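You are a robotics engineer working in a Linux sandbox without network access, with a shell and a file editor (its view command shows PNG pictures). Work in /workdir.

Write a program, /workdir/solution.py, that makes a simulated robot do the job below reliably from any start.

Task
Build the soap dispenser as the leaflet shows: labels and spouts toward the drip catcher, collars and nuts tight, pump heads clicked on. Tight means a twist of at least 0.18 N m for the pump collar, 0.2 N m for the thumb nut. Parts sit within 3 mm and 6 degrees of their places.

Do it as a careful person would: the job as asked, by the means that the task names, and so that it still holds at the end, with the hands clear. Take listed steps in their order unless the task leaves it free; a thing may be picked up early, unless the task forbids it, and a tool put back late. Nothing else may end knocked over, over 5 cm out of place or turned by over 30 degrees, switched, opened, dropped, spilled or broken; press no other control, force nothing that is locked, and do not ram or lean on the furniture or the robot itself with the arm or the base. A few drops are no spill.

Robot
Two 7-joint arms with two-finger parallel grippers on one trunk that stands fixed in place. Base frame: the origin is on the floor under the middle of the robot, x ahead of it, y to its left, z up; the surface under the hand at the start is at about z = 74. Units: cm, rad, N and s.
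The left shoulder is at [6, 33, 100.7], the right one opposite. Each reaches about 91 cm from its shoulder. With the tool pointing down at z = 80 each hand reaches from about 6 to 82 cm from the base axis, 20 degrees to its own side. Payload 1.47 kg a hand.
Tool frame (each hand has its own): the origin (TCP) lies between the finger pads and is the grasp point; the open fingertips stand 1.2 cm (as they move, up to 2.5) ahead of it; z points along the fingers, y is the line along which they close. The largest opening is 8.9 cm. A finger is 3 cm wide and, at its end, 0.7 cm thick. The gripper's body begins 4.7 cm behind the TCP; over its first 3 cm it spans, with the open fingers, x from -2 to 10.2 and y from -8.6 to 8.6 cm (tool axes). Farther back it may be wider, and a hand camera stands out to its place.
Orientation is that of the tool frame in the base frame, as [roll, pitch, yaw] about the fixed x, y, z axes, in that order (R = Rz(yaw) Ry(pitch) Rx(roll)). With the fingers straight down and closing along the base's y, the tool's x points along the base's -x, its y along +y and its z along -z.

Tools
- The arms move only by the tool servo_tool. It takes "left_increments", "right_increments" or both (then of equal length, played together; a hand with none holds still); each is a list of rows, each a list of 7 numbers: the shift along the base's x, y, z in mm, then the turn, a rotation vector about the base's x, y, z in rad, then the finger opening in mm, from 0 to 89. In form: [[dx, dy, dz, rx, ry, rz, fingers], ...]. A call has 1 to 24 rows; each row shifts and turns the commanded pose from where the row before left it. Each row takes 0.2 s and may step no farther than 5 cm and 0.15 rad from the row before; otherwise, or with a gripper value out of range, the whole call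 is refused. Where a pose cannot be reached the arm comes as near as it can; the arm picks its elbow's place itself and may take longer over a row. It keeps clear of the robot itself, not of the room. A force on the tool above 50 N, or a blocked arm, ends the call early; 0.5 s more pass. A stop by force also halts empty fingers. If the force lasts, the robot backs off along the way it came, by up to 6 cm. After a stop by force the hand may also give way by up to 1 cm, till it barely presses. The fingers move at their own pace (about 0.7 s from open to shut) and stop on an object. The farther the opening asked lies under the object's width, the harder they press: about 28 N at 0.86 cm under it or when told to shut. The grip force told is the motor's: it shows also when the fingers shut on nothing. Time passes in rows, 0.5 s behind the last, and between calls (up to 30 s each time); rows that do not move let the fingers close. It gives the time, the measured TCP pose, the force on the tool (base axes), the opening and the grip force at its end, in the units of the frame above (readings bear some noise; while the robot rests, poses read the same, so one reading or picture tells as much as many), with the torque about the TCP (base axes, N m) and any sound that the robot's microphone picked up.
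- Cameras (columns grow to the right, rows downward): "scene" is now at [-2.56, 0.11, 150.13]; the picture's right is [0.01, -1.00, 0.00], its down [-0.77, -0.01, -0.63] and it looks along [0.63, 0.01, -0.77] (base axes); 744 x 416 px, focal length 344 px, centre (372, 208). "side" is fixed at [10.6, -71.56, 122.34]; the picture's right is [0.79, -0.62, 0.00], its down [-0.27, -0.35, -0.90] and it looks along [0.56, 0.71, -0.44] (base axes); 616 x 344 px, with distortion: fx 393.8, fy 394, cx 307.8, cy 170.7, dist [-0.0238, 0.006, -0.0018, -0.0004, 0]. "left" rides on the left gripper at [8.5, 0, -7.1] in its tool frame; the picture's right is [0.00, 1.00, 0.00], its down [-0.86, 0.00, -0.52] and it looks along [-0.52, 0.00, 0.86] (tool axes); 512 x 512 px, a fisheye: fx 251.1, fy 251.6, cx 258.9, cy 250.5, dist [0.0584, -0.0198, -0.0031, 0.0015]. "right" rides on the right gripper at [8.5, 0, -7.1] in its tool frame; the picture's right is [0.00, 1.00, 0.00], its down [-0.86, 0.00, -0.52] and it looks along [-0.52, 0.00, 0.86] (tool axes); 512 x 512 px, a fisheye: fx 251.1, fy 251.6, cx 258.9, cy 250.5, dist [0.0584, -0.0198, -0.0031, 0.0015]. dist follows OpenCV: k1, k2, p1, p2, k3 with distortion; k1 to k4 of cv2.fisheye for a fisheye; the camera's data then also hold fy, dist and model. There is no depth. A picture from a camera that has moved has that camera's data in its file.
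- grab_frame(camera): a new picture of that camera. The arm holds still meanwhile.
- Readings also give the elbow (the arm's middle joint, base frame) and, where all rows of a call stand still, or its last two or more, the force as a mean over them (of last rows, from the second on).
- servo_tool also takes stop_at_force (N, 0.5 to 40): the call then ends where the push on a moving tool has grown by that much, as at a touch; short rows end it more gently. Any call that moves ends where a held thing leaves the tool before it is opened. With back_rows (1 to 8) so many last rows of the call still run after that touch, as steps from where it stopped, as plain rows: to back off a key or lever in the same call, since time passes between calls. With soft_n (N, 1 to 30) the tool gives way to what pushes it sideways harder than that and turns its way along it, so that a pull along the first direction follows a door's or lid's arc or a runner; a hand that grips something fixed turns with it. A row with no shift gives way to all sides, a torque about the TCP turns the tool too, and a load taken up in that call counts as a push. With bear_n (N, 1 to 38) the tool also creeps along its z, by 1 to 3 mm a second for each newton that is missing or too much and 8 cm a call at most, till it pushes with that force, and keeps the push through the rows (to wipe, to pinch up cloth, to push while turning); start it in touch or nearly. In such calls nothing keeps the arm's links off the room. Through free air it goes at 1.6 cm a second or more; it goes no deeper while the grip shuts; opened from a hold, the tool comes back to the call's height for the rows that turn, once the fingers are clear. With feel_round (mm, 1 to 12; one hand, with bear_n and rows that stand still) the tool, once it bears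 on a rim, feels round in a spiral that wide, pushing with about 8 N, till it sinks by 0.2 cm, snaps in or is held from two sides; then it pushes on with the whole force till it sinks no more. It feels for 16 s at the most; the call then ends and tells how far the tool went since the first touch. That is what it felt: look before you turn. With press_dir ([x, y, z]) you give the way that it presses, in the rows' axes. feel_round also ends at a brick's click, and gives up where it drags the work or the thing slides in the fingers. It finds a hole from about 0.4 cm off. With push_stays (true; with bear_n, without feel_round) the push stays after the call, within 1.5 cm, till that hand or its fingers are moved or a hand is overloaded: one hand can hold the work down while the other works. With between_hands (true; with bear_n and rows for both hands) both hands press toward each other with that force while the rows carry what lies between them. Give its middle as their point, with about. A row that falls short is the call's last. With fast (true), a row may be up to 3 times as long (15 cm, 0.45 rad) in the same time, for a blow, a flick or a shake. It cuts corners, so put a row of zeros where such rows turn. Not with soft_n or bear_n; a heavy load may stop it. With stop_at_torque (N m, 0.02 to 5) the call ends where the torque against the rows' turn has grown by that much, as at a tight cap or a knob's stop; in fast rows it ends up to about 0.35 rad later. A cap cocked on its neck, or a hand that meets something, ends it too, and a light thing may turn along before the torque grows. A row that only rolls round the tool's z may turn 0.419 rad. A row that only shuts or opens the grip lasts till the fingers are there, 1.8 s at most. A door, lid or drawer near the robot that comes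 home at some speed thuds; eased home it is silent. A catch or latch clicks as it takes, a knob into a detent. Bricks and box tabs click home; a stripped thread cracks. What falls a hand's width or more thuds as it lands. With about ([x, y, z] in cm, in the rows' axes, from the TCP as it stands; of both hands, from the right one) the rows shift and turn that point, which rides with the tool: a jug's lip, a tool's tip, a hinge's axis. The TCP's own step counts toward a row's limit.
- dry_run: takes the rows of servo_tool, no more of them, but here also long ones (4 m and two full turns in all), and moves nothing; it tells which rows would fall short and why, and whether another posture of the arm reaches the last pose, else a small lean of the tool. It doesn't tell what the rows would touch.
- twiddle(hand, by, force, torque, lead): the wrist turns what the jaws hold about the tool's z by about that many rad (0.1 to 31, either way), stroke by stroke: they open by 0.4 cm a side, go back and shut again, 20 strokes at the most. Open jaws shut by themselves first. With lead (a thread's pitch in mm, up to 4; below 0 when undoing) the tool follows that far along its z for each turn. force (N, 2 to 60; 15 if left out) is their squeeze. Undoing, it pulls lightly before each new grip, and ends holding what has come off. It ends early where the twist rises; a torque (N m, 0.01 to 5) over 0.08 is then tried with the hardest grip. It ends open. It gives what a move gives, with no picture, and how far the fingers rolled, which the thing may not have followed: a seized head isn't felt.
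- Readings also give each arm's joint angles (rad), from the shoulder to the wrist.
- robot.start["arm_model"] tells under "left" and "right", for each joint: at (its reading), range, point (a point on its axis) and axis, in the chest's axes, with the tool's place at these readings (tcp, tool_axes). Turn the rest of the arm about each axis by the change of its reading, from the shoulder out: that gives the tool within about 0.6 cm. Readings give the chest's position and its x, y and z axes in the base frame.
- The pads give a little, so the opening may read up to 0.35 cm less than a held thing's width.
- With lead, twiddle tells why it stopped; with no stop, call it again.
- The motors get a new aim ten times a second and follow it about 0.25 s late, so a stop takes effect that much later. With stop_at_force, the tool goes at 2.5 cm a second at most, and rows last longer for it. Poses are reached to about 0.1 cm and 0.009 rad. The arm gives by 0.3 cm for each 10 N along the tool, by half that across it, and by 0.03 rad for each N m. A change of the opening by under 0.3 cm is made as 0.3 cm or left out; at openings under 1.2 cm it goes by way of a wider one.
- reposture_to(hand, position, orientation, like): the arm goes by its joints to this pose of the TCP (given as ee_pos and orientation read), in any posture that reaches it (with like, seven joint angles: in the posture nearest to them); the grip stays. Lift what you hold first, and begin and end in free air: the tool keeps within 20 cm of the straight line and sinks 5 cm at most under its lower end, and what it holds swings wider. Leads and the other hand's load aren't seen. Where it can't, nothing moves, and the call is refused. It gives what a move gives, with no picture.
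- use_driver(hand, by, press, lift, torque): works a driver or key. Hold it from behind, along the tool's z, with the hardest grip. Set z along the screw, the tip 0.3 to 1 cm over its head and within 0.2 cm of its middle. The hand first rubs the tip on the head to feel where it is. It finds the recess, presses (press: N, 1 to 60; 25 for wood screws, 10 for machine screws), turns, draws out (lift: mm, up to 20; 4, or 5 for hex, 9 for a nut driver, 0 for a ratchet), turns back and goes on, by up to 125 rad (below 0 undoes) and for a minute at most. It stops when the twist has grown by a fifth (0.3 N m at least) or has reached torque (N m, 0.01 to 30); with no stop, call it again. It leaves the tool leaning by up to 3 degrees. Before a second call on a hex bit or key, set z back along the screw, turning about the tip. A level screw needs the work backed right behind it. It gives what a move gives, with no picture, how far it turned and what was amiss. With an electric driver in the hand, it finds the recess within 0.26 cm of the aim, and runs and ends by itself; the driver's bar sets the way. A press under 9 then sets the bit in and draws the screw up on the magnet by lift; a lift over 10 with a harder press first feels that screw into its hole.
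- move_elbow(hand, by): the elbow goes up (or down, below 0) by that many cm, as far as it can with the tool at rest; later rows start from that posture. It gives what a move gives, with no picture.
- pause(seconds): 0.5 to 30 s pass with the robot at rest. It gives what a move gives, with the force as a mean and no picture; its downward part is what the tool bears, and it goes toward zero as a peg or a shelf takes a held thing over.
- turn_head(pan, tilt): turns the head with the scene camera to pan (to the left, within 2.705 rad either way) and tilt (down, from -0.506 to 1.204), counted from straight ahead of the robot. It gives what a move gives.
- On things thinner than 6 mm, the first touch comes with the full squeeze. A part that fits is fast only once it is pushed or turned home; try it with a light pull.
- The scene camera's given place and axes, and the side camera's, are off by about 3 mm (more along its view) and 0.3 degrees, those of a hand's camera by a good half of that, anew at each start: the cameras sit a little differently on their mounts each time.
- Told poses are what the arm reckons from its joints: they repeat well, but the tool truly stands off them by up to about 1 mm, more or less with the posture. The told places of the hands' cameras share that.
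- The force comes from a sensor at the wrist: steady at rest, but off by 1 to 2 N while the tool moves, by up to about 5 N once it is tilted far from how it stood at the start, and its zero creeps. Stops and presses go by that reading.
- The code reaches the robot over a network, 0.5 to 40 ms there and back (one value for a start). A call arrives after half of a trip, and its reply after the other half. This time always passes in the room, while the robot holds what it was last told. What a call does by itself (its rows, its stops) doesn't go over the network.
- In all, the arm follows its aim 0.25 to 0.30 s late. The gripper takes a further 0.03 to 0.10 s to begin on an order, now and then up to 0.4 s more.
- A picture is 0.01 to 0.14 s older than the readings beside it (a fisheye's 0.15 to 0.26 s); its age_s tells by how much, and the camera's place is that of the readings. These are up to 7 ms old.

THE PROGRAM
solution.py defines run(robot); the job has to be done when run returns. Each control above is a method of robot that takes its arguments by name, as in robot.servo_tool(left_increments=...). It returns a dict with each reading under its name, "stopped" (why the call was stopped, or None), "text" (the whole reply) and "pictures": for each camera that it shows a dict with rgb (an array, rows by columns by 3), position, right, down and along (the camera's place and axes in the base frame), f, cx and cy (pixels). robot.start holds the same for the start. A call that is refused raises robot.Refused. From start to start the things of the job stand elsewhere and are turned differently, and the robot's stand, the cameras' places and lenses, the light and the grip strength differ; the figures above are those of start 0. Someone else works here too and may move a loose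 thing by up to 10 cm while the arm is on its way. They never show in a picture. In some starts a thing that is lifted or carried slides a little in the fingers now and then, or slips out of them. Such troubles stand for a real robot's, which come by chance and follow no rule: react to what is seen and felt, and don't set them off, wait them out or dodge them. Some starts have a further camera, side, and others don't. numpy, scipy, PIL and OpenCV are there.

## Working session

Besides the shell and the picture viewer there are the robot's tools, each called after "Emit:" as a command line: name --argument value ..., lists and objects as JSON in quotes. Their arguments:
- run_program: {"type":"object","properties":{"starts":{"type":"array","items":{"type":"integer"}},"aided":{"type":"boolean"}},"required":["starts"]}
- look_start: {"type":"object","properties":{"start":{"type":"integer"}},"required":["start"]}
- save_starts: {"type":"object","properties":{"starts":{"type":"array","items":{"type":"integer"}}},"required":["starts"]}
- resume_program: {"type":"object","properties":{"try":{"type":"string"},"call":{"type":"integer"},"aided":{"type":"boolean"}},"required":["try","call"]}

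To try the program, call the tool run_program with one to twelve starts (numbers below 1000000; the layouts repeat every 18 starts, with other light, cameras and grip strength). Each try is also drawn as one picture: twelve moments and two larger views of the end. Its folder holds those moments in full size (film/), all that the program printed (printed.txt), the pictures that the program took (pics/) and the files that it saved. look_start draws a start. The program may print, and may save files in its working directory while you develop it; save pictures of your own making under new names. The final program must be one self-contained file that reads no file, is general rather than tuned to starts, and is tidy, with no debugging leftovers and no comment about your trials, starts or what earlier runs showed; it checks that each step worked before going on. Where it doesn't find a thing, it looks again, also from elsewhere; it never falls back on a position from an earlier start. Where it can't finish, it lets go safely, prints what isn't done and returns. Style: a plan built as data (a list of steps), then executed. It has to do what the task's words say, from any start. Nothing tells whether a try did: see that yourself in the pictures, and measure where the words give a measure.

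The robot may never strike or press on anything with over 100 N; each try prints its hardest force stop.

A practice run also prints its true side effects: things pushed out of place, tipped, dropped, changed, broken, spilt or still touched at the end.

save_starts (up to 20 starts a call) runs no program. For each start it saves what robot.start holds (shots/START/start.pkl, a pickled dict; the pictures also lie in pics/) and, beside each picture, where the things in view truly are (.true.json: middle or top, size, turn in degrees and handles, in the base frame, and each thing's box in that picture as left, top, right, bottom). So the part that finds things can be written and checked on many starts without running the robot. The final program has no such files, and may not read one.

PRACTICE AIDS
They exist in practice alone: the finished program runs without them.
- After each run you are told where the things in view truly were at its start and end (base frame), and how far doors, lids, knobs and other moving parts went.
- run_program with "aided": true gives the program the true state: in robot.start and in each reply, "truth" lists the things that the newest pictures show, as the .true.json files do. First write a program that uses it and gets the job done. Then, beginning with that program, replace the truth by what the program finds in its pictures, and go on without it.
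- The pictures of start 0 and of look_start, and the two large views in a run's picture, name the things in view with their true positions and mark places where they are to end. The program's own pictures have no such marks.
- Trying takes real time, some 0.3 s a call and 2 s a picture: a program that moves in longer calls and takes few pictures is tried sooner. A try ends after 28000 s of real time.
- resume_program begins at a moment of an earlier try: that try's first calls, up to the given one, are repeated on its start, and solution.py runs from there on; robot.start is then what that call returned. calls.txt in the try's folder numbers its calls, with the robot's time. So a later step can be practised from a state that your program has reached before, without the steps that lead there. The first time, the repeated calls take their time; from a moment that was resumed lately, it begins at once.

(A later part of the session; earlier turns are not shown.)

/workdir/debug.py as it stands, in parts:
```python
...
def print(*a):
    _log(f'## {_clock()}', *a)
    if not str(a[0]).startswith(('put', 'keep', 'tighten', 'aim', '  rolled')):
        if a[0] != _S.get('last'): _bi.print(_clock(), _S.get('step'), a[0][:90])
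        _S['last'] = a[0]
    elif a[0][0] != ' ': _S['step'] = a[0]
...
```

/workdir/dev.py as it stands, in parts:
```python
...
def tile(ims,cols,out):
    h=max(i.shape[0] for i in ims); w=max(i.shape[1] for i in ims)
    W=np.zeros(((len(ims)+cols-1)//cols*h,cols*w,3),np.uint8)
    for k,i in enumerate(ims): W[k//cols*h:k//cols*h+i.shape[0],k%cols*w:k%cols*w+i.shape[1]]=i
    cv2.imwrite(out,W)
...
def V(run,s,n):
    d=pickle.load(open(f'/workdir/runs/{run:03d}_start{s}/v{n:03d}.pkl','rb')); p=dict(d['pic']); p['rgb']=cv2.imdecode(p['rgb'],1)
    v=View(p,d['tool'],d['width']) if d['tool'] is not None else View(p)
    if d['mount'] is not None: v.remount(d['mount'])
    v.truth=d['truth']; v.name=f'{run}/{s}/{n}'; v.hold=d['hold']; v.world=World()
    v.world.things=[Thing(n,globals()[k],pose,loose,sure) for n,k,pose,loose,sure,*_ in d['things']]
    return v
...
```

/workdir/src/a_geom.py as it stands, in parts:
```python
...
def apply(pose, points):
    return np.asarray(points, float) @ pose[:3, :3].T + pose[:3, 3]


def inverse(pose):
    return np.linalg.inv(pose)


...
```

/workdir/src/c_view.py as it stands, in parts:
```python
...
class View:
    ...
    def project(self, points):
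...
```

```bash
cd /workdir && cat src/j_job.py src/k_main.py
```

```text
# ---------------------------------------------------------------- doing the work

@dataclass(frozen=True)
class Place:
    """Where a part's foot first comes to rest, in the frame of the dispenser's base."""
    name: str
    kind: Kind
    x: float
    y: float
    z: float
    on: "Place" = None         # the part it goes onto, if not the base
    sink: float = 0.0          # how much lower it sits once screwed or clicked home
    lead: float = 0.0          # its thread's pitch
    torque: float = 0.0
    push: float = 0.0


@dataclass
class Hold:
    """A thing in a hand."""
    arm: Arm
    thing: Thing
    pose: np.ndarray           # in the tool frame
    origin: np.ndarray         # where it was picked up
    clear: float               # the height of the tool at which the thing is free to move sideways


STOCK = (("shampoo", SHAMPOO, 1), ("conditioner", CONDITIONER, 1), ("body wash", BODY_WASH, 1),
         ("lock bar", BAR, 1), ("drip catcher", CATCHER, 1), ("pump tube", TUBE, 3),
         ("thumb nut", NUT, 2), ("pump head", HEAD, 3), ("pump collar", COLLAR, 3))
STATIONS = (("left", 68, 34), ("left", 44, 12), ("right", 60, -30), ("right", 68, -2))
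MORE_STATIONS = (("right", 42, -10), ("right", 45, -45), ("right", 75, -35),
                 ("left", 76, 12), ("left", 76, 48), ("left", 46, 46))
ATTEMPTS = 8


class Builder:
    def __init__(self, robot):
        self.robot, self.world = robot, World()
        readings = {key: value for key, value in robot.start.items() if key != "pictures"}
        self.arms = {hand: Arm(robot, hand, readings) for hand in HANDS}
        self.active = self.hold = self.base = None
        self.built = {}

    # ---- getting about

    def travel(self, arm, goal):
        skin, things = hand_skin(round(max(arm.opening, arm.width), 1)), self.world.things
        if self.hold:
            skin = np.vstack([skin, apply(self.hold.pose, self.hold.thing.kind.shape.skin)])
            things = self.world.others(self.hold.thing)
        states = route(arm.hand, arm.state, tool_state(goal, easy_heading(arm.hand, goal[:3, 3])), skin, things)
        if states is None:
            raise Setback("no clear way there")
        arm.follow(states, 3.0 if self.hold else 4.0)

    def park(self, arm):
        arm.opening = WIDE_OPEN if arm.aim[2, 3] > 95 else arm.opening
        self.travel(arm, tool_pose((42, 46 * SIDE[arm.hand], 106, 0, rad(15), 0)))

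    def use(self, hand):
        if self.active not in (None, self.arms[hand]):
            self.park(self.active)
        self.active = self.arms[hand]
        return self.active

    def nearer_hand(self, point):
        return min(HANDS, key=lambda hand: np.linalg.norm(point[:2] - SHOULDER[hand][:2])
                   - (8 if self.arms[hand] is self.active else 0))

    # ---- looking

    def peek(self, eye, hand=None, swing=0.0, target=None):
        """A picture from as near to this point as the hand gets with room to spare."""
        arm = self.use(hand or self.nearer_hand(eye))
        reach = np.linalg.norm(eye[:2] - SHOULDER[arm.hand][:2])
        lean = 0.0 if swing else np.interp(reach, (35, 60, 80), np.radians((12, 26, 32)))
        if target is not None:
            sight = target - eye
            lean = max(lean, math.atan2(sight @ heading(outward(arm.hand, eye)), -sight[2]) + rad(4))
        pose = tool_pose((0, 0, 0, outward(arm.hand, eye) + swing, lean, 0))
        pose = in_reach(arm.hand, shifted(pose, eye - pose[:3, :3] @ CAMERA))
        while gaps(apply(pose, hand_skin(WIDE_OPEN)), self.world.things).min() < 2:
            pose = in_reach(arm.hand, shifted(pose, (-1, 0, 1)))
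        with suppress(FellShort):
            self.travel(arm, pose)
        if arm.opening < WIDE_OPEN:
            arm.grip(WIDE_OPEN)
        return arm.look()

    def look_round(self, stations):
        return [(hand, self.peek(np.array([x, y, 114.0]), hand)) for hand, x, y in stations]

    def survey(self):
        """Find the base, true up the hands' cameras on it, and find all the parts."""
        for arm in self.arms.values():
            self.park(arm)
        self.robot.turn_head(pan=0.05, tilt=0.88)
        scene = View(self.robot.grab_frame(camera="scene")["pictures"]["scene"])
        seen = [(hand, arm.look()) for hand, arm in self.arms.items()] + self.look_round(STATIONS)
        world, stations = self.world, list(MORE_STATIONS)

        def discover(name, kind, count, area=BENCH, yaws=None):
            while not world.discover(name, kind, count, [scene, *(view for _, view in seen)], area, yaws):
                if not stations:
                    return False
                seen.extend(self.look_round([stations.pop(0) for _ in range(3)]))
            return True

        facing_robot = np.radians(np.arange(-45, 45.1, 1.5))
        if not discover("base", BASE, 1, yaws=facing_robot):
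            raise Setback("the base isn't to be seen")
        self.base = world.of(BASE)[0]
        discover("leaflet", LEAFLET, 1, around(shifted(self.base.pose, (22, 0, 0)), 22), facing_robot)
        close = [(hand, self.peek(apply(self.base.pose, (-3.5, 0, height)) + out * heading(
                     outward(hand, self.base.pose[:3, 3]) + swing), hand, swing))
                 for hand in ("right", "left")
                 for swing, out, height in ((0, 0, 30), (rad(-75), 0, 26), (rad(75), 0, 26))]
        self.base.pose, mounts = calibrate(self.base.pose, close)
        seen += close
        for hand, view in seen:
            self.arms[hand].mount = mounts[hand]
            view.remount(mounts[hand])
        discover("tray", TRAY, 1)
        for name, kind, count in STOCK:
            if kind in (NUT, HEAD, COLLAR) and world.of(TRAY):
                world.discover(name, kind, count, [view for _, view in seen], around(world.of(TRAY)[0].pose, 15))
            if not discover(name, kind, count):
                raise Setback(f"a {name} isn't to be seen")
        first, last = max(((a.pose, b.pose) for a in world.of(TUBE) for b in world.of(TUBE)), key=lambda p: apart(*p))
        middle, row = (first + last)[:3, 3] / 2, (first - last)[:3, 3]
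        world.things.append(Thing("rack", RACK, upright(*middle[:2], TABLE, bearing(row) + math.pi / 2), False))
        for kind in BOTTLES:
            world.read_label(world.of(kind)[0], [scene, *(view for _, view in seen)])

    def seek(self, thing):
        """Look for a thing that isn't where it was: over that place, round about it, then everywhere."""
        views, spot = [], thing.pose[:3, 3]
        for dx, dy in ((-2, 0), (-6, 13), (-6, -13)):
            views.append(self.peek(np.array([spot[0] + dx, spot[1] + dy, TABLE + 33])))
            mark, _, pose = self.world.check(thing, views[-1])
            if mark > SEEN and colouring(thing.kind, pose, views[-1]) > 0.8:
                thing.pose, thing.sure = pose, True
            if thing.sure or self.world.refind(thing, views, around(thing.pose, 17)):
                return
        views += [view for _, view in self.look_round(STATIONS + MORE_STATIONS)]
        if not self.world.refind(thing, views, BENCH):
            raise Setback(f"the {thing.name} isn't to be seen")

    def find_label(self, thing):
        """Look at a bottle from the front and from both sides till it is plain where its label is."""
        spot, views = thing.pose[:3, 3], []
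        hand = self.nearer_hand(spot)
        for way in np.radians((180, 95, -95, 135, -135, 65, -65)):
            eye = spot + 17 * heading(outward(hand, spot) + way) + 26 * UP
            views.append(self.peek(eye, hand, target=spot + 5 * UP))
            if self.world.missing(thing, views[-1]):
                break
            if self.world.read_label(thing, views):
                return
        thing.sure = False
        raise Setback(f"the label of the {thing.name} isn't to be seen")

    def confirm(self, thing, view):
        """Make sure that a thing stands where it was put, looking twice more if need be."""
        for dx, dy in ((-6, 0), (-3, 7), (None, None)):
            mark, _, pose = self.world.check(thing, view)
            if mark > STILL_THERE and apart(pose, thing.pose) < 0.8:
                return pose
            if dx is not None:
                view = self.peek(thing.pose[:3, 3] + (dx, dy, thing.kind.shape.height + 17))
        thing.sure = False
        raise Setback(f"the {thing.name} didn't stay where it was put")

    # ---- picking up and setting down

    def grasp(self, thing, leg):
        arm, handling, planned = self.use(leg.hand), HANDLING[thing.kind], thing.pose
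        arm.opening = handling.opening
        self.travel(arm, shifted(planned @ leg.grasp, HOVER * UP))
        view = arm.look()
        thing.sure = self.world.pin(thing, view)
        self.world.watch(view, thing)
        tool = thing.pose @ leg.grasp
        if not thing.sure or apart(thing.pose, planned) > 1 or np.isinf(
                crowding(tool, HOVER, handling.opening, self.world.others(thing))):
            raise Setback("things have moved")
        arm.glide(shifted(tool, (HOVER - 1) * UP))
        thing.sure, expected = False, thing.pose
        if arm.lower(tool, 6) > 0.35:
            raise Setback("the fingers met something on the way down")
        if not self.world.pin(thing, arm.look(), 0.01) or apart(thing.pose, expected) > 0.5:
            thing.sure = False
            raise Setback("it has been moved")
        thing.sure = False
        arm.grip(0)
        if abs(arm.width - handling.width) > 0.25:
            raise Setback("the fingers didn't shut on it")
        if not self.world.pin(thing, arm.look(), 0.01) or apart(thing.pose, expected) > 0.8:
            thing.sure = False
            raise Setback("it doesn't sit right in the fingers")
        self.hold = Hold(arm, thing, inverse(arm.pose) @ thing.pose, thing.pose, tool[2, 3] + HOVER)

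    def pick(self, thing, leg):
        self.grasp(thing, leg)
        self.hold.arm.rise(HOVER, pace=1.5)

    def follow_slide(self, view):
        """Take note if the held thing has slid down in the fingers; gives by how much."""
        hold = self.hold
        slide = sinking(hold.thing.kind, view.tool @ hold.pose, view)
        slide *= slide > 0.25
        hold.thing.pose = shifted(view.tool @ hold.pose, -slide * UP)
        hold.pose = inverse(view.tool) @ hold.thing.pose
        return slide

    def stand_off(self, entry):
        """A pose near the entry from which the camera sees the seat past the held thing."""
        hold, handling = self.hold, HANDLING[self.hold.thing.kind]
        skin = np.vstack([hand_skin(handling.width), apply(hold.pose, hold.thing.kind.shape.skin)])
        back = -handling.standoff * heading(tool_state(entry, 0)[3])
        for shift in (back, back + 2 * UP, back / 2, back + 5 * UP):
            pose = shifted(entry, shift)
            if (np.isfinite(strain(hold.arm.hand, pose))
                    and gaps(apply(pose, skin), self.world.others(hold.thing)).min() > 1):
                return pose
        return entry

    def set_down(self, goal, height, bed=None):
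        """Bring the held thing down from this height onto its goal, which lies on the bed if one is given."""
        hold, arm, handling = self.hold, self.hold.arm, HANDLING[self.hold.thing.kind]
        for _ in range(3):
            self.travel(arm, self.stand_off(shifted(goal @ inverse(hold.pose), height * UP)))
            view, seat = arm.look(), goal
            self.follow_slide(view)
            if bed:
                seen = self.world.screened(view, bed.kind, bed.pose, bed)
                spread = (0.15, 0.15, 0.004)[:len(bed.kind.twists)]
                seat = fit(bed.kind.shape, bed.pose, [seen], bed.kind.twists, spread) @ inverse(bed.pose) @ goal
            tool = seat @ inverse(hold.pose)
            self.travel(arm, shifted(tool, height * UP))
            hold.clear = tool[2, 3] + height
            over = arm.lower(tool, 5, 0.9)
            if handling.slack < over < handling.slack + 1.2:
                slide = self.follow_slide(arm.look())
                over, tool = over - slide, shifted(tool, slide * UP)
            if over > handling.slack and bed and not hold.thing.kind.period:
                arm.press(8, 3, feel_round=3)
                over = arm.lower(shifted(arm.pose, (tool[2, 3] - arm.pose[2, 3]) * UP), 4, 0.3)
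            if -0.6 < over <= handling.slack:
                return
            arm.rise(height - over)
        raise Setback(f"the {hold.thing.name} doesn't go down to its seat")

    def let_go(self, pose):
        """Open the hand, lift it clear and see that the thing stays at the pose."""
        arm, thing = self.hold.arm, self.hold.thing
        self.hold, thing.pose = None, pose
        arm.grip(HANDLING[thing.kind].opening)
        self.back_off(arm)
        thing.pose = self.confirm(thing, arm.look())

    def back_off(self, arm):
        arm.glide(shifted(arm.aim, 2 * UP), leaned_out(arm.hand, shifted(arm.aim, HOVER * UP)), pace=2)

    def move_aside(self, thing, leg):
        self.pick(thing, leg)
        self.set_down(leg.goal, 4)
        self.let_go(leg.goal)

    def recover(self, setback):
        """Leave the hand empty and clear, ready for another go."""
        hold, arm = self.hold, self.active
        if hold and isinstance(setback, Dropped):
            self.hold, hold.thing.sure = None, False
            hold.thing.pose = upright(*(arm.pose @ hold.pose)[:2, 3], TABLE)
        elif hold and not arm.pull(max(0.5, hold.clear - arm.pose[2, 3]), 8):
            self.set_down(hold.origin, HOVER)
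            self.let_go(hold.origin)
            return
        elif hold:
            self.hold, hold.thing.sure = None, False
        if arm and arm.opening == 0:
            arm.grip(arm.width + 1.5)
        if arm and gaps(apply(arm.aim, hand_skin(round(arm.opening, 1))), self.world.things).min() < 2:
            self.back_off(arm)

    def persist(self, action):
        """Repeat the action till it says that it is done, recovering from each setback."""
        setback = None
        for _ in range(ATTEMPTS):
            try:
                if setback:
                    self.recover(setback)
                setback = None
                if action():
                    return
            except Setback as error:
                print(f"  again: {error}")
                setback = error
        raise setback or Setback("too many attempts")

    # ---- the steps

    def goal(self, place):
        return self.base.pose @ upright(place.x, place.y, place.z)

    def loose_parts(self, kind):
        for thing in self.world.things:
            if thing.loose and not thing.sure:
                self.seek(thing)
        parts = [thing for thing in self.world.of(kind) if thing.loose]
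        for thing in parts:
            if kind in BOTTLES and not thing.faced:
                self.find_label(thing)
        return parts

    def make_room(self, thing, goal):
        """Set aside the nearest loose thing, if the loose things are what keeps the hands off this one."""
        others = self.world.others(thing)
        near = [other for other in others
                if other.loose and apart(other.pose, thing.pose) < thing.radius + other.radius + 10]
        if Planner(thing, [other for other in others if other not in near]).toward(goal):
            for other in sorted(near, key=lambda other: apart(other.pose, thing.pose)):
                leg = Planner(other, self.world.others(other), avoid=thing).aside()
                if leg:
                    return self.move_aside(other, leg)
        raise Setback(f"no hand gets at the {thing.name}")

    def keep_in_reach(self, place, earlier):
        """Set a part aside now if the earlier places, once filled, would shut it in."""
        thing, goal = self.loose_parts(place.kind)[0], self.goal(place)
        then = [other for other in self.world.others(thing) if other.kind not in {p.kind for p in earlier}]
        if Planner(thing, then + [Thing(p.name, p.kind, self.goal(p)) for p in earlier]).toward(goal):
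            return True
        leg = Planner(thing, self.world.others(thing)).aside()
        if leg:
            self.move_aside(thing, leg)
        else:
            self.make_room(thing, goal)
        return False

    def put(self, place):
        """Move a part one leg toward its place; tells whether it is there."""
        goal, parts = self.goal(place), self.loose_parts(place.kind)
        legs = [(leg, thing) for thing in parts if (leg := Planner(thing, self.world.others(thing)).toward(goal))]
        if not legs:
            self.make_room(parts[0], goal)
            return False
        leg, thing = min(legs, key=lambda option: option[0].cost)
        if not leg.last:
            self.move_aside(thing, leg)
            return False
        self.pick(thing, leg)
        self.set_down(leg.goal, HANDLING[thing.kind].entry, self.built.get(place.on, self.base))
        if place.push:
            self.click_on(place)
        rest = shifted(leg.goal, -place.sink * UP) if place.push else leg.goal
        self.let_go(rest)
        if thing.kind in BOTTLES:
            thing.faced = False
            self.find_label(thing)
            if abs(wrap(yaw_of(thing.pose) - yaw_of(goal))) > rad(45):
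                raise Setback(f"the label of the {thing.name} faces the wrong way")
        thing.pose = upright(*rest[:3, 3], yaw_of(thing.pose))
        thing.loose, self.built[place] = False, thing
        return True

    def aim_spout(self, place):
        """Turn a clicked-on head till its spout points at the drip catcher."""
        thing, goal = self.built[place], shifted(self.goal(place), -place.sink * UP)
        if abs(wrap(yaw_of(thing.pose) - yaw_of(goal))) < rad(3):
            return True
        leg = Planner(thing, self.world.others(thing)).direct(goal[None])
        if not leg:
            raise Setback(f"no hand gets at the {place.name}")
        self.grasp(thing, leg)
        self.hold.arm.glide(upright(*thing.pose[:3, 3], yaw_of(goal)) @ inverse(self.hold.pose), pace=0.5)
        self.let_go(goal)
        return False

    def click_on(self, place):
        arm, home = self.hold.arm, self.goal(place)[2, 3] - place.sink
        for force in (place.push, place.push + 6):
            arm.press(force)
            if "snap" in arm.heard or "click" in arm.heard or (arm.pose @ self.hold.pose)[2, 3] < home + 0.1:
                return
        raise Setback(f"the {place.name} doesn't click on")

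    def tighten(self, place):
        """Screw down a part that rests on its thread, till the twist asked for."""
        thing, handling = self.built[place], HANDLING[place.kind]
        tips = thing.pose[:3, 3] + handling.tips * UP + 0.1 * UP

        def over(hand, yaw, depth):
            pose = leaned_out(hand, tool_pose((*tips + fingertip(handling.width) * UP - depth * UP, yaw, 0, 0)))
            return shifted(pose, np.r_[tips[:2] - apply(pose, (0, 0, fingertip(handling.width) - 0.6))[:2], 0])

        hand = min(HANDS, key=lambda hand: over(hand, 0, 0)[2, 2] - 1e-5 * (self.arms[hand] is self.active))
        arm, yaw = self.use(hand), outward(hand, tips)
        arm.opening = handling.opening
        self.travel(arm, over(hand, yaw, -HOVER))
        thing.pose = self.confirm(thing, arm.look())
        tips[:2] = thing.pose[:2, 3]
        arm.opening = handling.opening
        self.travel(arm, over(hand, yaw, -4))
        if arm.lower(over(hand, yaw, 0), 6) > 0.35:
            raise Setback("the fingers met something on the way down")
        needed, rolled = 2 * math.pi * place.sink / place.lead, 0.0
        spell = 4.2 if arm.aim[2, 2] > -math.cos(rad(1.2)) else 15
        while rolled < 2 * needed:
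            more, why = arm.twiddle(by=spell, lead=10 * place.lead, torque=place.torque)
            rolled += more
            if why:
                break
            arm.glide(over(hand, arm.state[3], place.sink * min(1.0, rolled / needed)), pace=0.5)
        self.back_off(arm)
        view = arm.look()
        sunk = sinking(thing.kind, thing.pose, self.world.screened(view, thing.kind, thing.pose, thing))
        print(f"  rolled {rolled:.1f} sunk {sunk:.2f}")
        if "torque" not in why:
            raise Setback(f"the {place.name} doesn't come tight: {why or 'it turns freely'}")
        thing.pose = shifted(self.goal(place), -place.sink * UP)
        self.confirm(thing, view)
        return True

    def stand_clear(self):
        """Put down what is held, as well as can be, and take both hands away."""
        for action in (lambda: self.recover(Setback()), lambda: self.active and self.park(self.active)):
            try:
                action()
            except (Setback, self.robot.Refused) as error:
                print(f"  while clearing: {error}")
                if self.hold:
                    arm, self.hold = self.hold.arm, None
                    arm.lower(shifted(arm.aim, (TABLE + 2 - arm.aim[2, 3]) * UP), 4)
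                    arm.grip(arm.width + 1.5)
                    self.back_off(arm)


# ---------------------------------------------------------------- the plan

@dataclass(frozen=True)
class Step:
    title: str
    action: object
    arguments: tuple


def make_plan():
    """The leaflet's steps in their order. The base, its first, already stands on the table."""
    rows = (("shampoo", SHAMPOO, PITCH), ("conditioner", CONDITIONER, 0.0), ("body wash", BODY_WASH, -PITCH))
    catcher = Place("drip catcher", CATCHER, WELL_X, 0, POCKET_FLOOR)
    bottles = [Place(f"{name} bottle", kind, 0, y, POCKET_FLOOR) for name, kind, y in rows]
    tubes = [Place(f"{name} tube", TUBE, 0, y, 2.7, bottle) for (name, _, y), bottle in zip(rows, bottles)]
    collars = [Place(f"{name} collar", COLLAR, 0, y, 11.6, tube, sink=0.6, lead=0.3, torque=0.25)
               for (name, _, y), tube in zip(rows, tubes)]
    bar = Place("lock bar", BAR, 0, 0, 10.55)
    nuts = [Place(f"{side} thumb nut", NUT, 0, SIDE[side] * POST_Y, 12.0, sink=0.6, lead=0.1, torque=0.28)
            for side in ("right", "left")]
    heads = [Place(f"{name} head", HEAD, 0, y, 15.5, tube, sink=0.55, push=22)
             for (name, _, y), tube in zip(rows, tubes)]
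    places = [catcher, *bottles, *tubes, *collars, bar, *nuts, *heads]

    plan = [Step(f"keep the {place.name} in reach", Builder.keep_in_reach, (place, places[:places.index(place)]))
            for place in (bar, *bottles[1:])]
    for place in places:
        plan.append(Step(f"put the {place.name} in place", Builder.put, (place,)))
        if place.push:
            plan.append(Step(f"aim the spout of the {place.name}", Builder.aim_spout, (place,)))
        if place.torque:
            plan.append(Step(f"tighten the {place.name}", Builder.tighten, (place,)))
    return plan


def run(robot):
    builder, plan, done = Builder(robot), make_plan(), 0
    try:
        builder.survey()
        for step in plan:
            print(step.title)
            builder.persist(lambda: step.action(builder, *step.arguments))
            done += 1
    except (Setback, robot.Refused) as error:
        print(f"Stopped: {error}")
    builder.stand_clear()
    print("The dispenser is built." if done == len(plan) else
          "Not done: " + "; ".join(step.title for step in plan[done:]))
```

```bash
cd /workdir && cat debug.py dev.py ed.py mock.py lg.sh short.py notight.py
```

```text
# ================= DEBUG ADD-ON =================
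import pickle as _pk, time as _tm, traceback as _tb, builtins as _bi
np.set_printoptions(precision=2, suppress=True, linewidth=200)
_LOG = open('log.txt', 'w'); _S = dict(n=0, truth=None, b=None, calls=0)
_KN = {v: k for k, v in list(globals().items()) if isinstance(v, Kind)}
def _log(*a): _bi.print(*a, file=_LOG, flush=True)
def _clock(): return _S['b'].arms['left'].readings['clock'] if _S['b'] else 0
def print(*a):
    _log(f'## {_clock()}', *a)
    if not str(a[0]).startswith(('put', 'keep', 'tighten', 'aim', '  rolled')):
        if a[0] != _S.get('last'): _bi.print(_clock(), _S.get('step'), a[0][:90])
        _S['last'] = a[0]
    elif a[0][0] != ' ': _S['step'] = a[0]
def _fp(p): return f'({p[0,3]:.2f},{p[1,3]:.2f},{p[2,3]:.2f} y{math.degrees(yaw_of(p)):.1f} t{math.degrees(math.acos(min(1,abs(p[2,2])))):.1f})'
class _Robot:
    def __init__(s, r): s._r = r; s.start = r.start; s.Refused = r.Refused
    def __getattr__(s, name):
        def call(**k):
            rep = getattr(s._r, name)(**k); _S['calls'] += 1
            if name == 'grab_frame':
                _S['truth'] = rep.get('truth'); _S['n'] += 1; b = _S['b']; pic = rep['pictures'][k['camera']]
                arm = b.arms.get(k['camera'])
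                _pk.dump(dict(pic={**pic, 'rgb': cv2.imencode('.png', np.asarray(pic['rgb']))[1]}, tool=arm and arm.pose, width=arm and arm.width, mount=arm and arm.mount, truth=rep.get('truth'),
                              things=[(t.name, _KN[t.kind], t.pose, t.loose, t.sure) for t in b.world.things],
                              hold=b.hold and (b.hold.thing.name, b.hold.pose, None)), open(f'v{_S["n"]:03d}.pkl', 'wb'))
                _log(f'[{_S["calls"]}] look v{_S["n"]:03d} {k["camera"]}')
            elif name != 'turn_head':
                h = k.get('hand') or ('left' if 'left_increments' in k else 'right'); rows = k.get(h + '_increments', [])
                f = lambda v: ','.join(f'{x:g}' for x in v)
                st = tool_state(frame(rep[h + '_ee_pos'], Rotation.from_euler('xyz', rep[h + '_orientation']).as_matrix()), 0)
                extra = [l[:150] for l in rep['text'].split('\n') if not l.startswith(('left_', 'right_', 'chest', 'head pan', 'clock', 'left joints', 'right joints', 'stops so far'))]
                extra = [l.replace("the force on the tool changed by as much as was asked", 'TOUCH').split('; the commanded')[0] for l in extra]
                j = rep[h + '_joint angles']
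                _log(f'[{_S["calls"]}] {rep["clock"]} {h[0]} {name[:5]} n{len(rows)}', ' '.join(f'{a[:4]}={b:.3g}' for a, b in k.items() if 'incr' not in a and a not in ('hand', 'press_dir')), 'p', f(rep[h + '_ee_pos']), 'a', f(np.degrees(st[3:]).round(1)),
                     'F', f(rep[h + '_ft_force']), 'w', rep[h + '_grip_width'], 'j', f(np.round(j[4:], 1)), 'e', round(rep[h + '_elbow'][2]), *extra)
            return rep
        return call
def _true(thing):
    T = [t for t in _S['truth'] or [] if thing.name.split()[-1] in t['name']]
    if not T: return ''
    t = min(T, key=lambda t: math.hypot(t['centre'][0] - thing.pose[0, 3], t['centre'][1] - thing.pose[1, 3]))
    return f"TRUE {t['centre'][:2]} z{t['foot_top_z']} y{(t['yaw'] + 270) % 360 - 180} t{t['tilt']}"
def _wrap(owner, name, after):
    old = getattr(owner, name) if owner else globals()[name]
    def new(*a, **k):
        t = _tm.process_time(); out = old(*a, **k); after(out, _tm.process_time() - t, *a, **k); return out
    setattr(owner, name, new) if owner else globals().__setitem__(name, new)
_ex0 = examine
_wrap(None, 'examine', lambda o, t, kind, *a: _S.__setitem__('ex', o))
_wrap(World, 'pin', lambda o, t, w, th, *v: _log(f'   pin {th.name} {o} m{_S["ex"][0]:.2f} s{_S["ex"][1]:.2f}', _fp(_S['ex'][2]), _true(th)))
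_wrap(World, 'refind', lambda o, t, w, th, *a: _log(f'   refind {th.name} {o}', _fp(th.pose), _true(th)))
_wrap(World, 'read_label', lambda o, t, w, th, *a: _log(f'   label {th.name} {o}', _fp(th.pose), _true(th)))
_wrap(World, 'discover', lambda o, t, w, n, kind, *a, **k: _log(f'   discover {n} {o} {t:.1f}s', *[_fp(x.pose) for x in w.of(kind)]))
_wrap(Builder, 'confirm', lambda o, t, b, th, v: _log(f'   confirm {th.name} m{_S["ex"][0]:.2f} s{_S["ex"][1]:.2f}', _fp(th.pose), '->', _fp(o), _true(th)))
def _based(o, t, b, th, v):
    m, sh, p = _ex0(BASE, b.base.pose, b.world.screened(v, BASE, b.base.pose, b.base)); _log(f'   base m{m:.2f} s{sh:.2f}', _fp(p))
_wrap(Builder, 'confirm', _based)
_wrap(Planner, 'toward', lambda o, t, p, g: _log(f'   plan {p.thing.name} {t:.1f}s', o and f'{o.cost:.1f} {o.hand[0]} {o.last} {_fp(o.goal)} {np.degrees(tool_state(p.thing.pose @ o.grasp, 0)[3:]).round()} {np.degrees(tool_state(o.goal @ o.grasp, 0)[3]):.0f}'))
_wrap(None, 'calibrate', lambda o, t, *a: _log('   calibrate', _fp(o[0]), *[(h, m[:3, 3], Rotation.from_matrix(m[:3, :3]).as_rotvec() * 1000) for h, m in o[1].items()]))
_wrap(None, 'sinking', lambda o, t, kind, *a: _log(f'   sinking {_KN[kind]} {o:.2f}'))
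_wrap(Builder, 'follow_slide', lambda o, t, b, v: _log('   held', b.hold.thing.name, 'SLID' if o else '', _fp(b.hold.thing.pose), _true(b.hold.thing)))
_wrap(Arm, 'lower', lambda o, t, a, g, *r: _log(f'   lower over {o:.2f} goal', g[:3, 3]))
_bi0 = Builder.__init__
def _init(b, robot): _bi0(b, robot); _S['b'] = b
Builder.__init__ = _init
_run = run
def run(robot):
    try: _run(_Robot(robot))
    except Exception:
        _log(_tb.format_exc()); raise
    _bi.print('cpu', round(_tm.process_time()))
import glob,pickle,os,sys,time
exec(''.join(open(f).read() for f in sorted(glob.glob('/workdir/src/[a-k]_*.py'))))
np.set_printoptions(precision=3,suppress=True,linewidth=200)
RUN={int(d.split('start')[1]):d for d in glob.glob('/workdir/runs/01[12]_start*')}
def loadf(f):
    d=pickle.load(open(f,'rb')); s=d['state']; p=d['pic']
    if p.get('model')!='fisheye': v=View(p); v.hand='scene'
    else:
        h=min(('left','right'),key=lambda h:np.linalg.norm(np.array(p['position'])-s[h+'_ee_pos']))
        v=View(p,frame(s[h+'_ee_pos'],Rotation.from_euler('xyz',s[h+'_orientation']).as_matrix()),s[h+'_grip_width']); v.hand=h
    v.truth=d.get('truth'); v.name=os.path.basename(f)[:-4]
    return v
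def load(s,n): return loadf(f'{RUN[s]}/{n}.pkl')
def truth(s): return pickle.load(open(RUN[s]+'/all_truth.pkl','rb'))
def tile(ims,cols,out):
    h=max(i.shape[0] for i in ims); w=max(i.shape[1] for i in ims)
    W=np.zeros(((len(ims)+cols-1)//cols*h,cols*w,3),np.uint8)
    for k,i in enumerate(ims): W[k//cols*h:k//cols*h+i.shape[0],k%cols*w:k%cols*w+i.shape[1]]=i
    cv2.imwrite(out,W)
def draw(v,shape,pose,size=380,text='',gain=1,pad=10):
    E=shape.edges(apply(inverse(pose),v.eye)); uv=v.project(apply(pose,E[:,:3]))
    c=(uv.min(0)+uv.max(0))/2; half=(uv.max(0)-uv.min(0)).max()/2+pad; sc=size/2/half
    M=np.array([[sc,0,size/2-sc*c[0]],[0,sc,size/2-sc*c[1]]])
    im=np.ascontiguousarray(np.clip(cv2.warpAffine(v.rgb*gain,M,(size,size),flags=cv2.INTER_CUBIC),0,255).astype(np.uint8)[:,:,::-1])
    for p,ok in zip(uv,v.sample(v.clear,uv)): cv2.circle(im,tuple(((M@[*p,1])*16).astype(int)),20,(0,0,255) if ok>.99 else (255,0,0),-1,cv2.LINE_AA,4)
    cv2.putText(im,text or v.name,(3,14),0,0.5,(0,255,255),1)
    return im
CAL=pickle.load(open('/workdir/cal.pkl','rb')) if os.path.exists('/workdir/cal.pkl') else {}
def cv(s,n):
    v=load(s,n); return v.remount(CAL[s][v.hand])
def tpose(t):
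    x,y,_=t['centre']; z=t['foot_top_z'][0]; yaw=rad(t['yaw']+90)
    if 'head' in t['name']: x,y=x+2*math.cos(yaw),y+2*math.sin(yaw)
    return upright(x,y,z,yaw)
def tps(s,n): return sorted([tpose(t) for t in truth(s) if n in t['name']],key=lambda p:p[1,3])
def V(run,s,n):
    d=pickle.load(open(f'/workdir/runs/{run:03d}_start{s}/v{n:03d}.pkl','rb')); p=dict(d['pic']); p['rgb']=cv2.imdecode(p['rgb'],1)
    v=View(p,d['tool'],d['width']) if d['tool'] is not None else View(p)
    if d['mount'] is not None: v.remount(d['mount'])
    v.truth=d['truth']; v.name=f'{run}/{s}/{n}'; v.hold=d['hold']; v.world=World()
    v.world.things=[Thing(n,globals()[k],pose,loose,sure) for n,k,pose,loose,sure,*_ in d['things']]
    return v
def named(v,name,near=None):
    c=[t for t in v.world.things if name in t.name]
    return min(c,key=lambda t:np.linalg.norm(t.pose[:2,3]-(v.tool[:2,3] if near is None else near)))
def draw2(v,shape,pose,size=420,text='',gain=1.0,pad=10,reach=2):
    """model points coloured by how well they are borne out"""
    pts,nr,off,st=v.find_edges(shape,pose,reach); E=shape.edges(apply(inverse(pose),v.eye)); al=v.project(apply(pose,E[:,:3])); uv=v.project(pts)
    c=(al.min(0)+al.max(0))/2; half=(al.max(0)-al.min(0)).max()/2+pad; sc=size/2/half
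    M=np.array([[sc,0,size/2-sc*c[0]],[0,sc,size/2-sc*c[1]]])
    im=np.ascontiguousarray(np.clip(cv2.warpAffine(255*(v.rgb/255)**(1/gain),M,(size,size),flags=cv2.INTER_CUBIC),0,255).astype(np.uint8)[:,:,::-1])
    for p,o,s in zip(uv,off,st):
        q=s*np.exp(-.5*(o/.9)**2); cv2.circle(im,tuple(((M@[*p,1])*16).astype(int)),24,(0,int(255*q),int(255*(1-q))),-1,cv2.LINE_AA,4)
    cv2.putText(im,text or v.name,(3,14),0,0.5,(0,255,255),1)
    return im
def sub(p,a,b):
    import glob
    p=glob.glob(f'/workdir/src/{p}_*.py')[0] if len(p)==1 else p
    s=open(p).read(); assert s.count(a)==1,(p,a[:60],s.count(a)); open(p,'w').write(s.replace(a,b))
def between(p,a,z,b):
    """replace from the start of a up to (not including) z"""
    import glob
    p=glob.glob(f'/workdir/src/{p}_*.py')[0] if len(p)==1 else p
    s=open(p).read(); assert s.count(a)==1,(p,a[:60],s.count(a)); i=s.index(a); j=s.index(z,i+1) if z else len(s)
    open(p,'w').write(s[:i]+b+s[j:])
"""Kinematic dry run of the planner on the 18 layouts (perception replaced by truth)."""
import glob,pickle,json,sys,time,traceback
exec(''.join(open(f).read() for f in sorted(glob.glob('/workdir/src/[a-k]_*.py'))))
np.set_printoptions(precision=2,suppress=True,linewidth=200)
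FIX=pickle.load(open('fixed.pkl','rb')); FIX[13]['leaflet']=upright(82,5,74)
def tpose(t):
    x,y,_=t['centre']; z=t['foot_top_z'][0]; yaw=rad(t['yaw']+90)
    if 'head' in t['name']: x,y=x+2*math.cos(yaw),y+2*math.sin(yaw)
    return upright(x,y,z,yaw)
def layout(s):
    T={}
    for f in glob.glob(f'shots/{s}/pics/*.true.json'):
        for t in json.load(open(f))['things']: T[(t['name'],tuple(t['centre']))]=t
    return list(T.values())
def world_of(s):
    w=World()
    for n,k in (('base',BASE),('leaflet',LEAFLET),('tray',TRAY)): w.things.append(Thing(n,k,FIX[s][n],False))
    for name,kind,count in STOCK:
        for t in layout(s):
            if name in t['name']: w.things.append(Thing(name,kind,tpose(t),faced=True))
        assert len(w.of(kind))==count,(s,name)
    first,last=max(((a.pose,b.pose) for a in w.of(TUBE) for b in w.of(TUBE)),key=lambda p:apart(*p))
    middle,row=(first+last)[:3,3]/2,(first-last)[:3,3]
    w.things.append(Thing('rack',RACK,upright(*middle[:2],TABLE,bearing(row)+math.pi/2),False))
    return w
class Robot:
    class Refused(Exception): pass
    def __init__(s,n):
        s.start=pickle.load(open(f'shots/{n}/start.pkl','rb')); s.r={k:v for k,v in s.start.items() if k!='pictures'}; s.rows=0; s.calls=0; s.b=None; s.minroom=9
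    def servo_tool(s,**k):
        h='left' if 'left_increments' in k else 'right'; rows=k[h+'_increments']; assert 1<=len(rows)<=24
        P=frame(s.r[h+'_ee_pos'],Rotation.from_euler('xyz',s.r[h+'_orientation']).as_matrix()); P=s.b.arms[h].aim
        for r in rows:
            assert np.linalg.norm(r[:3])<=50 and np.linalg.norm(r[3:6])<=0.15 and 0<=r[6]<=89,r
            P=moved(P,np.r_[np.array(r[:3])/10,r[3:6]])
            if spare_reach(h,P)<0.3: print('   OUT OF REACH',spare_reach(h,P))
            old=s.r[h+'_joint angles'][6]; st=tool_state(P,outward(h,P[:3,3])+SIDE[h]*old)
            j=list(s.r[h+'_joint angles']); j[6]=SIDE[h]*(st[3]-outward(h,P[:3,3])); s.r[h+'_joint angles']=j
            if abs(j[6])>2.85: print('   J7',j[6])
        s.r[h+'_ee_pos']=list(P[:3,3]); s.r[h+'_orientation']=list(Rotation.from_matrix(P[:3,:3]).as_euler('xyz'))
        s.r[h+'_grip_width']=rows[-1][6]/10 if rows[-1][6] else s.width
        s.rows+=len(rows); s.calls+=1
        return {**s.r,'stopped':None,'text':'','heard':'snap'}
    def twiddle(s,**k): return {**s.r,'stopped':'torque','fingers rolled':k['by']}
def fp(p): return f'({p[0,3]:.0f},{p[1,3]:.0f} y{math.degrees(yaw_of(p)):.0f})'
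class V:
    def __init__(s,arm): s.tool=arm.pose
Arm.look=lambda a:V(a)
World.pin=lambda w,t,*v:(setattr(t,'sure',True),True)[1]
World.watch=lambda *a:None
World.screened=lambda w,v,*a:v
Builder.confirm=lambda b,t,v:t.pose
Builder.find_label=lambda b,t:setattr(t,'faced',True)
def _fs(b,v): b.hold.thing.pose=v.tool@b.hold.pose; return 0
Builder.follow_slide=_fs
sinking=lambda *a:0
fit=lambda sh,pose,*a:pose
def _lower(a,goal,force,beyond=0): a.glide(goal); return 0.0
Arm.lower=_lower
_pick=Builder.pick
def pick(b,thing,leg):
    b.robot.width=HANDLING[thing.kind].width
    a,c=tool_state(thing.pose@leg.grasp,0),tool_state(leg.goal@leg.grasp,0)
    print(f'   {thing.name} {leg.hand[0]} cost {leg.cost:.1f} {fp(thing.pose)}->{fp(leg.goal)} lean {math.degrees(a[4]):.0f} roll {math.degrees(wrap(a[3]-outward(leg.hand,a))):.0f}->{math.degrees(wrap(c[3]-outward(leg.hand,c))):.0f}','' if leg.last else 'ASIDE') if (VERB or leg.cost>4 or not leg.last) else None
    _pick(b,thing,leg)
Builder.pick=pick
VERB=len(sys.argv)==2
if __name__=='__main__':
  for s in [int(a) for a in sys.argv[1:]]:
    t0=time.process_time(); r=Robot(s); b=Builder(r); r.b=b; b.world=world_of(s); b.base=b.world.of(BASE)[0]; print('== start',s)
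    try:
        for arm in b.arms.values():
            b.park(arm)
        for step in make_plan():
            t=time.process_time()
            b.persist(lambda: step.action(b,*step.arguments))
            if time.process_time()-t>8: print('   slow',step.title,round(time.process_time()-t))
        b.stand_clear()
    except Exception as e: print(step.title); traceback.print_exc(limit=-2,file=sys.stdout)
    print('   rows',r.rows,'calls',r.calls,'cpu',round(time.process_time()-t0),flush=True)
#!/bin/bash
# lg.sh run start t0 t1 : compact log between two robot times
awk -v a=$3 -v b=$4 '{ if ($1 ~ /^\[/ && $2 ~ /^[0-9.]+$/) t=$2; if (t>=a && t<=b) print }' runs/$(printf %03d $1)_start$2/log.txt | sed -e 's/ servo / /; s/ j [-0-9.,]* e [0-9]*//; s/stopped in row/row/; s/ (\(left\|right\) hand)//; s/^\[[0-9]*\] look/  look/' | cut -c1-${5:-170}
ATTEMPTS = 4
def _nt(b, place): return True
Builder.tighten = _nt
ATTEMPTS = 5
```

View /workdir/start0/pics/000_scene.png

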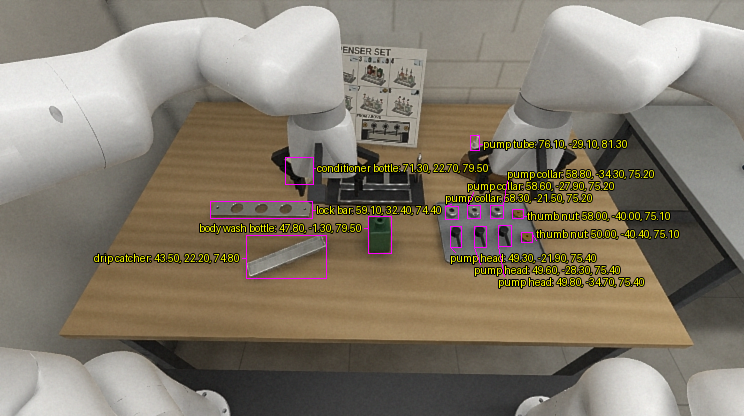

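```bash
cd /workdir && cat > t20.py <<'E'
from dev import *
ims=[]
for s,n in ((0,2),(8,4),(11,8),(3,10)):
    v=V(17,s,n); ims.append(v.rgb.astype(np.uint8)[:,:,::-1]); print(v.tool[:3,3], inverse(v.tool)@v.told)
tile(ims,2,'v/a.png')
E
python t20.py; grep -h calibrate runs/017_start*/log.txt
```

```text
[ 41.91  45.83 106.01] [[ 0.    -0.855 -0.519  8.483]
 [ 1.     0.001 -0.001  0.029]
 [ 0.002 -0.519  0.855 -7.002]
 [ 0.     0.     0.     1.   ]]
[ 63.47  33.9  103.89] [[ 0.    -0.857 -0.516  8.526]
 [ 1.     0.001 -0.     0.011]
 [ 0.001 -0.516  0.857 -6.983]
 [ 0.     0.     0.     1.   ]]
[58.56  7.69 93.68] [[ 0.002 -0.856 -0.517  8.44 ]
 [ 1.     0.003 -0.     0.076]
 [ 0.002 -0.517  0.856 -7.089]
 [ 0.     0.     0.     1.   ]]
[64.39 -2.84 92.89] [[-0.002 -0.856 -0.517  8.487]
 [ 1.    -0.001 -0.001  0.013]
 [ 0.    -0.517  0.856 -7.057]
 [ 0.     0.     0.     1.   ]]
   calibrate (69.95,0.02,74.00 y-0.1 t0.0) ('left', array([-0.06,  0.04,  0.08]), array([-0.01,  0.31, -0.89])) ('right', array([0.03, 0.01, 0.19]), array([ 0.03,  0.93, -0.57]))
   calibrate (65.03,-9.92,74.00 y0.1 t0.0) ('left', array([ 0.03, -0.04, -0.14]), array([1.92, 0.76, 1.01])) ('right', array([0.05, 0.03, 0.02]), array([ 0.04,  0.32, -0.11]))
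   calibrate (65.03,5.02,74.00 y-0.0 t0.0) ('left', array([0.09, 0.04, 0.14]), array([-0.24,  1.72,  1.33])) ('right', array([ 0.04,  0.23, -0.22]), array([-1.39,  0.82, -1.47]))
   calibrate (65.17,9.97,74.00 y-0.1 t0.0) ('left', array([ 0.03, -0.  ,  0.09]), array([-0.96,  0.44,  1.92])) ('right', array([-0.  ,  0.  ,  0.15]), array([ 0.32,  0.79, -2.73]))
   calibrate (64.93,-0.01,74.00 y-0.0 t0.0) ('left', array([ 0.04,  0.04, -0.02]), array([ 0.38, -0.01,  0.49])) ('right', array([-0.11,  0.01, -0.21]), array([ 1.27, -0.79, -1.58]))
   calibrate (65.01,5.00,74.00 y-0.2 t0.0) ('left', array([ 0.02,  0.19, -0.22]), array([-0.5 ,  0.17, -0.12])) ('right', array([ 0.  ,  0.04, -0.12]), array([0.08, 0.08, 0.51]))
   calibrate (65.00,-5.01,74.00 y-0.2 t0.0) ('left', array([ 0.01,  0.16, -0.34]), array([ 0.69,  0.88, -0.64])) ('right', array([-0.01, -0.02, -0.1 ]), array([ 1.56, -0.42, -0.09]))
   calibrate (64.91,10.12,74.00 y0.1 t0.0) ('left', array([-0.04,  0.02,  0.2 ]), array([-0.55, -1.22,  1.18])) ('right', array([ 0.04, -0.01, -0.14]), array([ 0.31,  0.79, -0.59]))
   calibrate (64.93,-9.99,74.00 y-0.0 t0.0) ('left', array([-0.09, -0.19, -0.1 ]), array([ 1.88, -0.54,  0.05])) ('right', array([-0.02,  0.2 , -0.13]), array([-1.  ,  0.2 ,  0.11]))
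   calibrate (70.09,-4.94,74.00 y0.1 t0.0) ('left', array([ 0.  ,  0.02, -0.12]), array([-0.01,  0.57, -0.05])) ('right', array([-0.02,  0.09, -0.19]), array([ 0.4 ,  0.29, -2.33]))
   calibrate (65.07,10.00,74.00 y0.1 t0.0) ('left', array([ 0.08,  0.05, -0.41]), array([2.03, 1.5 , 0.07])) ('right', array([ 0.09,  0.15, -0.36]), array([ 0.29,  0.58, -0.75]))
   calibrate (69.91,0.03,74.00 y-0.1 t0.0) ('left', array([-0.  ,  0.18,  0.01]), array([-1.51,  0.32, -0.55])) ('right', array([ 0.05, -0.06, -0.21]), array([ 0.58,  2.83, -1.73]))
```

View /workdir/v/a.png

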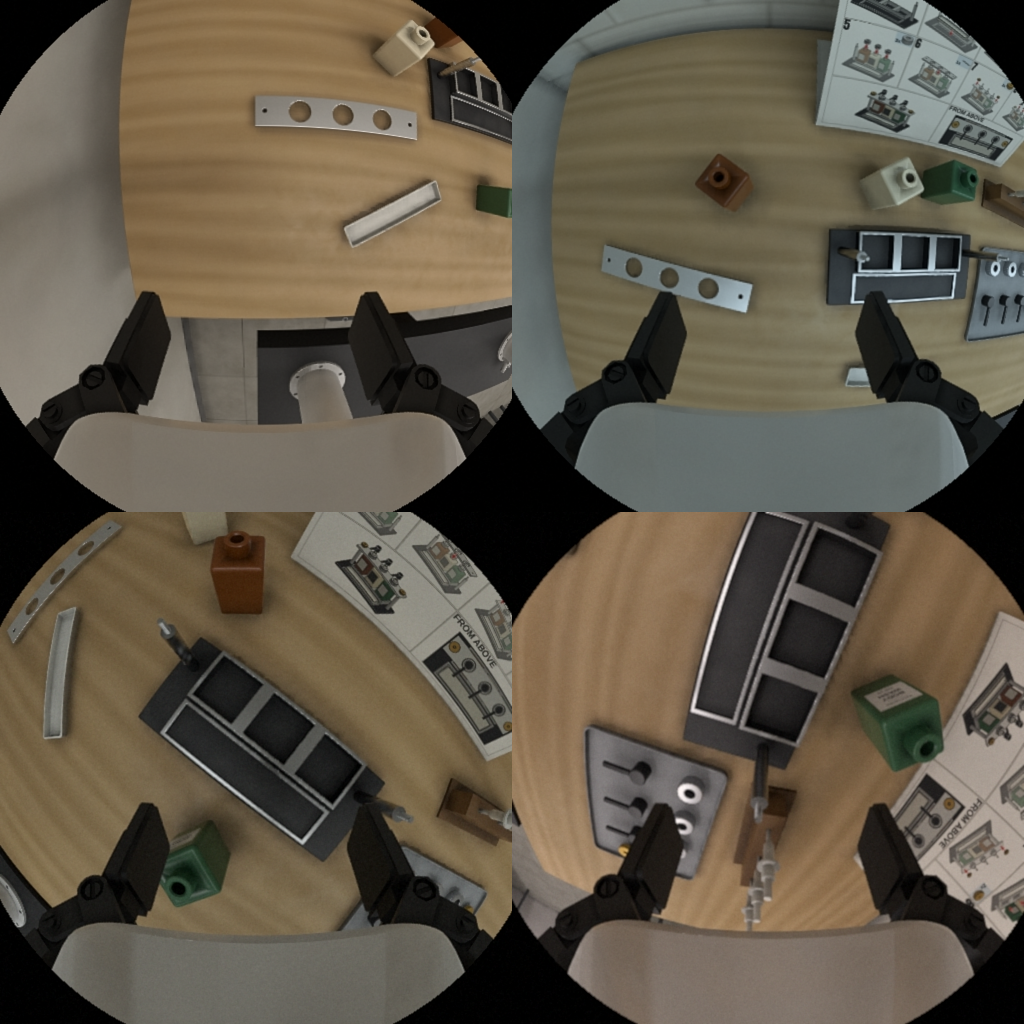

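Emit:
save_starts --starts '[1000,1001,1002,1003,1004,1005,1006,1007,1008,1009,1010,1011,1012,1013,1014,1015,1016,1017,1018,1019]'

```text
shots/1000: start.pkl, pics/000_scene.true.json, pics/000_right.true.json, pics/000_left.true.json, pics/000_side.true.json
shots/1001: start.pkl, pics/000_scene.true.json, pics/000_right.true.json, pics/000_left.true.json, pics/000_side.true.json
shots/1002: start.pkl, pics/000_scene.true.json, pics/000_right.true.json, pics/000_left.true.json, pics/000_side.true.json
shots/1003: start.pkl, pics/000_scene.true.json, pics/000_right.true.json, pics/000_left.true.json, pics/000_side.true.json
shots/1004: start.pkl, pics/000_scene.true.json, pics/000_right.true.json, pics/000_left.true.json, pics/000_side.true.json
shots/1005: start.pkl, pics/000_scene.true.json, pics/000_right.true.json, pics/000_left.true.json, pics/000_side.true.json
shots/1006: start.pkl, pics/000_scene.true.json, pics/000_right.true.json, pics/000_left.true.json, pics/000_side.true.json
shots/1007: start.pkl, pics/000_scene.true.json, pics/000_right.true.json, pics/000_left.true.json, pics/000_side.true.json
shots/1008: start.pkl, pics/000_scene.true.json, pics/000_right.true.json, pics/000_left.true.json, pics/000_side.true.json
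shots/1009: start.pkl, pics/000_scene.true.json, pics/000_right.true.json, pics/000_left.true.json, pics/000_side.true.json
shots/1010: start.pkl, pics/000_scene.true.json, pics/000_right.true.json, pics/000_left.true.json, pics/000_side.true.json
shots/1011: start.pkl, pics/000_scene.true.json, pics/000_right.true.json, pics/000_left.true.json, pics/000_side.true.json
shots/1012: start.pkl, pics/000_scene.true.json, pics/000_right.true.json, pics/000_left.true.json, pics/000_side.true.json
shots/1013: start.pkl, pics/000_scene.true.json, pics/000_right.true.json, pics/000_left.true.json, pics/000_side.true.json
shots/1014: start.pkl, pics/000_scene.true.json, pics/000_right.true.json, pics/000_left.true.json, pics/000_side.true.json
shots/1015: start.pkl, pics/000_scene.true.json, pics/000_right.true.json, pics/000_left.true.json, pics/000_side.true.json
shots/1016: start.pkl, pics/000_scene.true.json, pics/000_right.true.json, pics/000_left.true.json, pics/000_side.true.json
shots/1017: start.pkl, pics/000_scene.true.json, pics/000_right.true.json, pics/000_left.true.json, pics/000_side.true.json
shots/1018: start.pkl, pics/000_scene.true.json, pics/000_right.true.json, pics/000_left.true.json, pics/000_side.true.json
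shots/1019: start.pkl, pics/000_scene.true.json, pics/000_right.true.json, pics/000_left.true.json, pics/000_side.true.json
```

```bash
cd /workdir && cat > t20.py <<'E'
from dev import *
ims=[]
for s,n in ((0,4),(8,4)):
    v=V(17,s,n); im=v.rgb[275:435,40:200]; im=cv2.resize(255*(im/255)**0.5,None,fx=4,fy=4,interpolation=cv2.INTER_CUBIC); ims.append(np.clip(im,0,255).astype(np.uint8)[:,:,::-1].copy())
    for a,b in (((1.45,-4.44,1.21),(1.45,-5.14,1.21)),((1.45,-4.44,1.21),(-1.45,-4.44,1.21)),((-1.45,-4.44,1.21),(-1.45,-4.44,-2.4)),((1.45,-5.14,1.21),(1.45,-5.14,-2.4))):
        for p in v.project(apply(v.tool,np.linspace(a,b,8))):
            cv2.circle(ims[-1],tuple((((p-(40,275)+.5)*4-.5)*16).astype(int)),24,(0,0,255),-1,cv2.LINE_AA,4)
tile(ims,2,'v/a.png')
E
python t20.py
```

```text
(no output)
```

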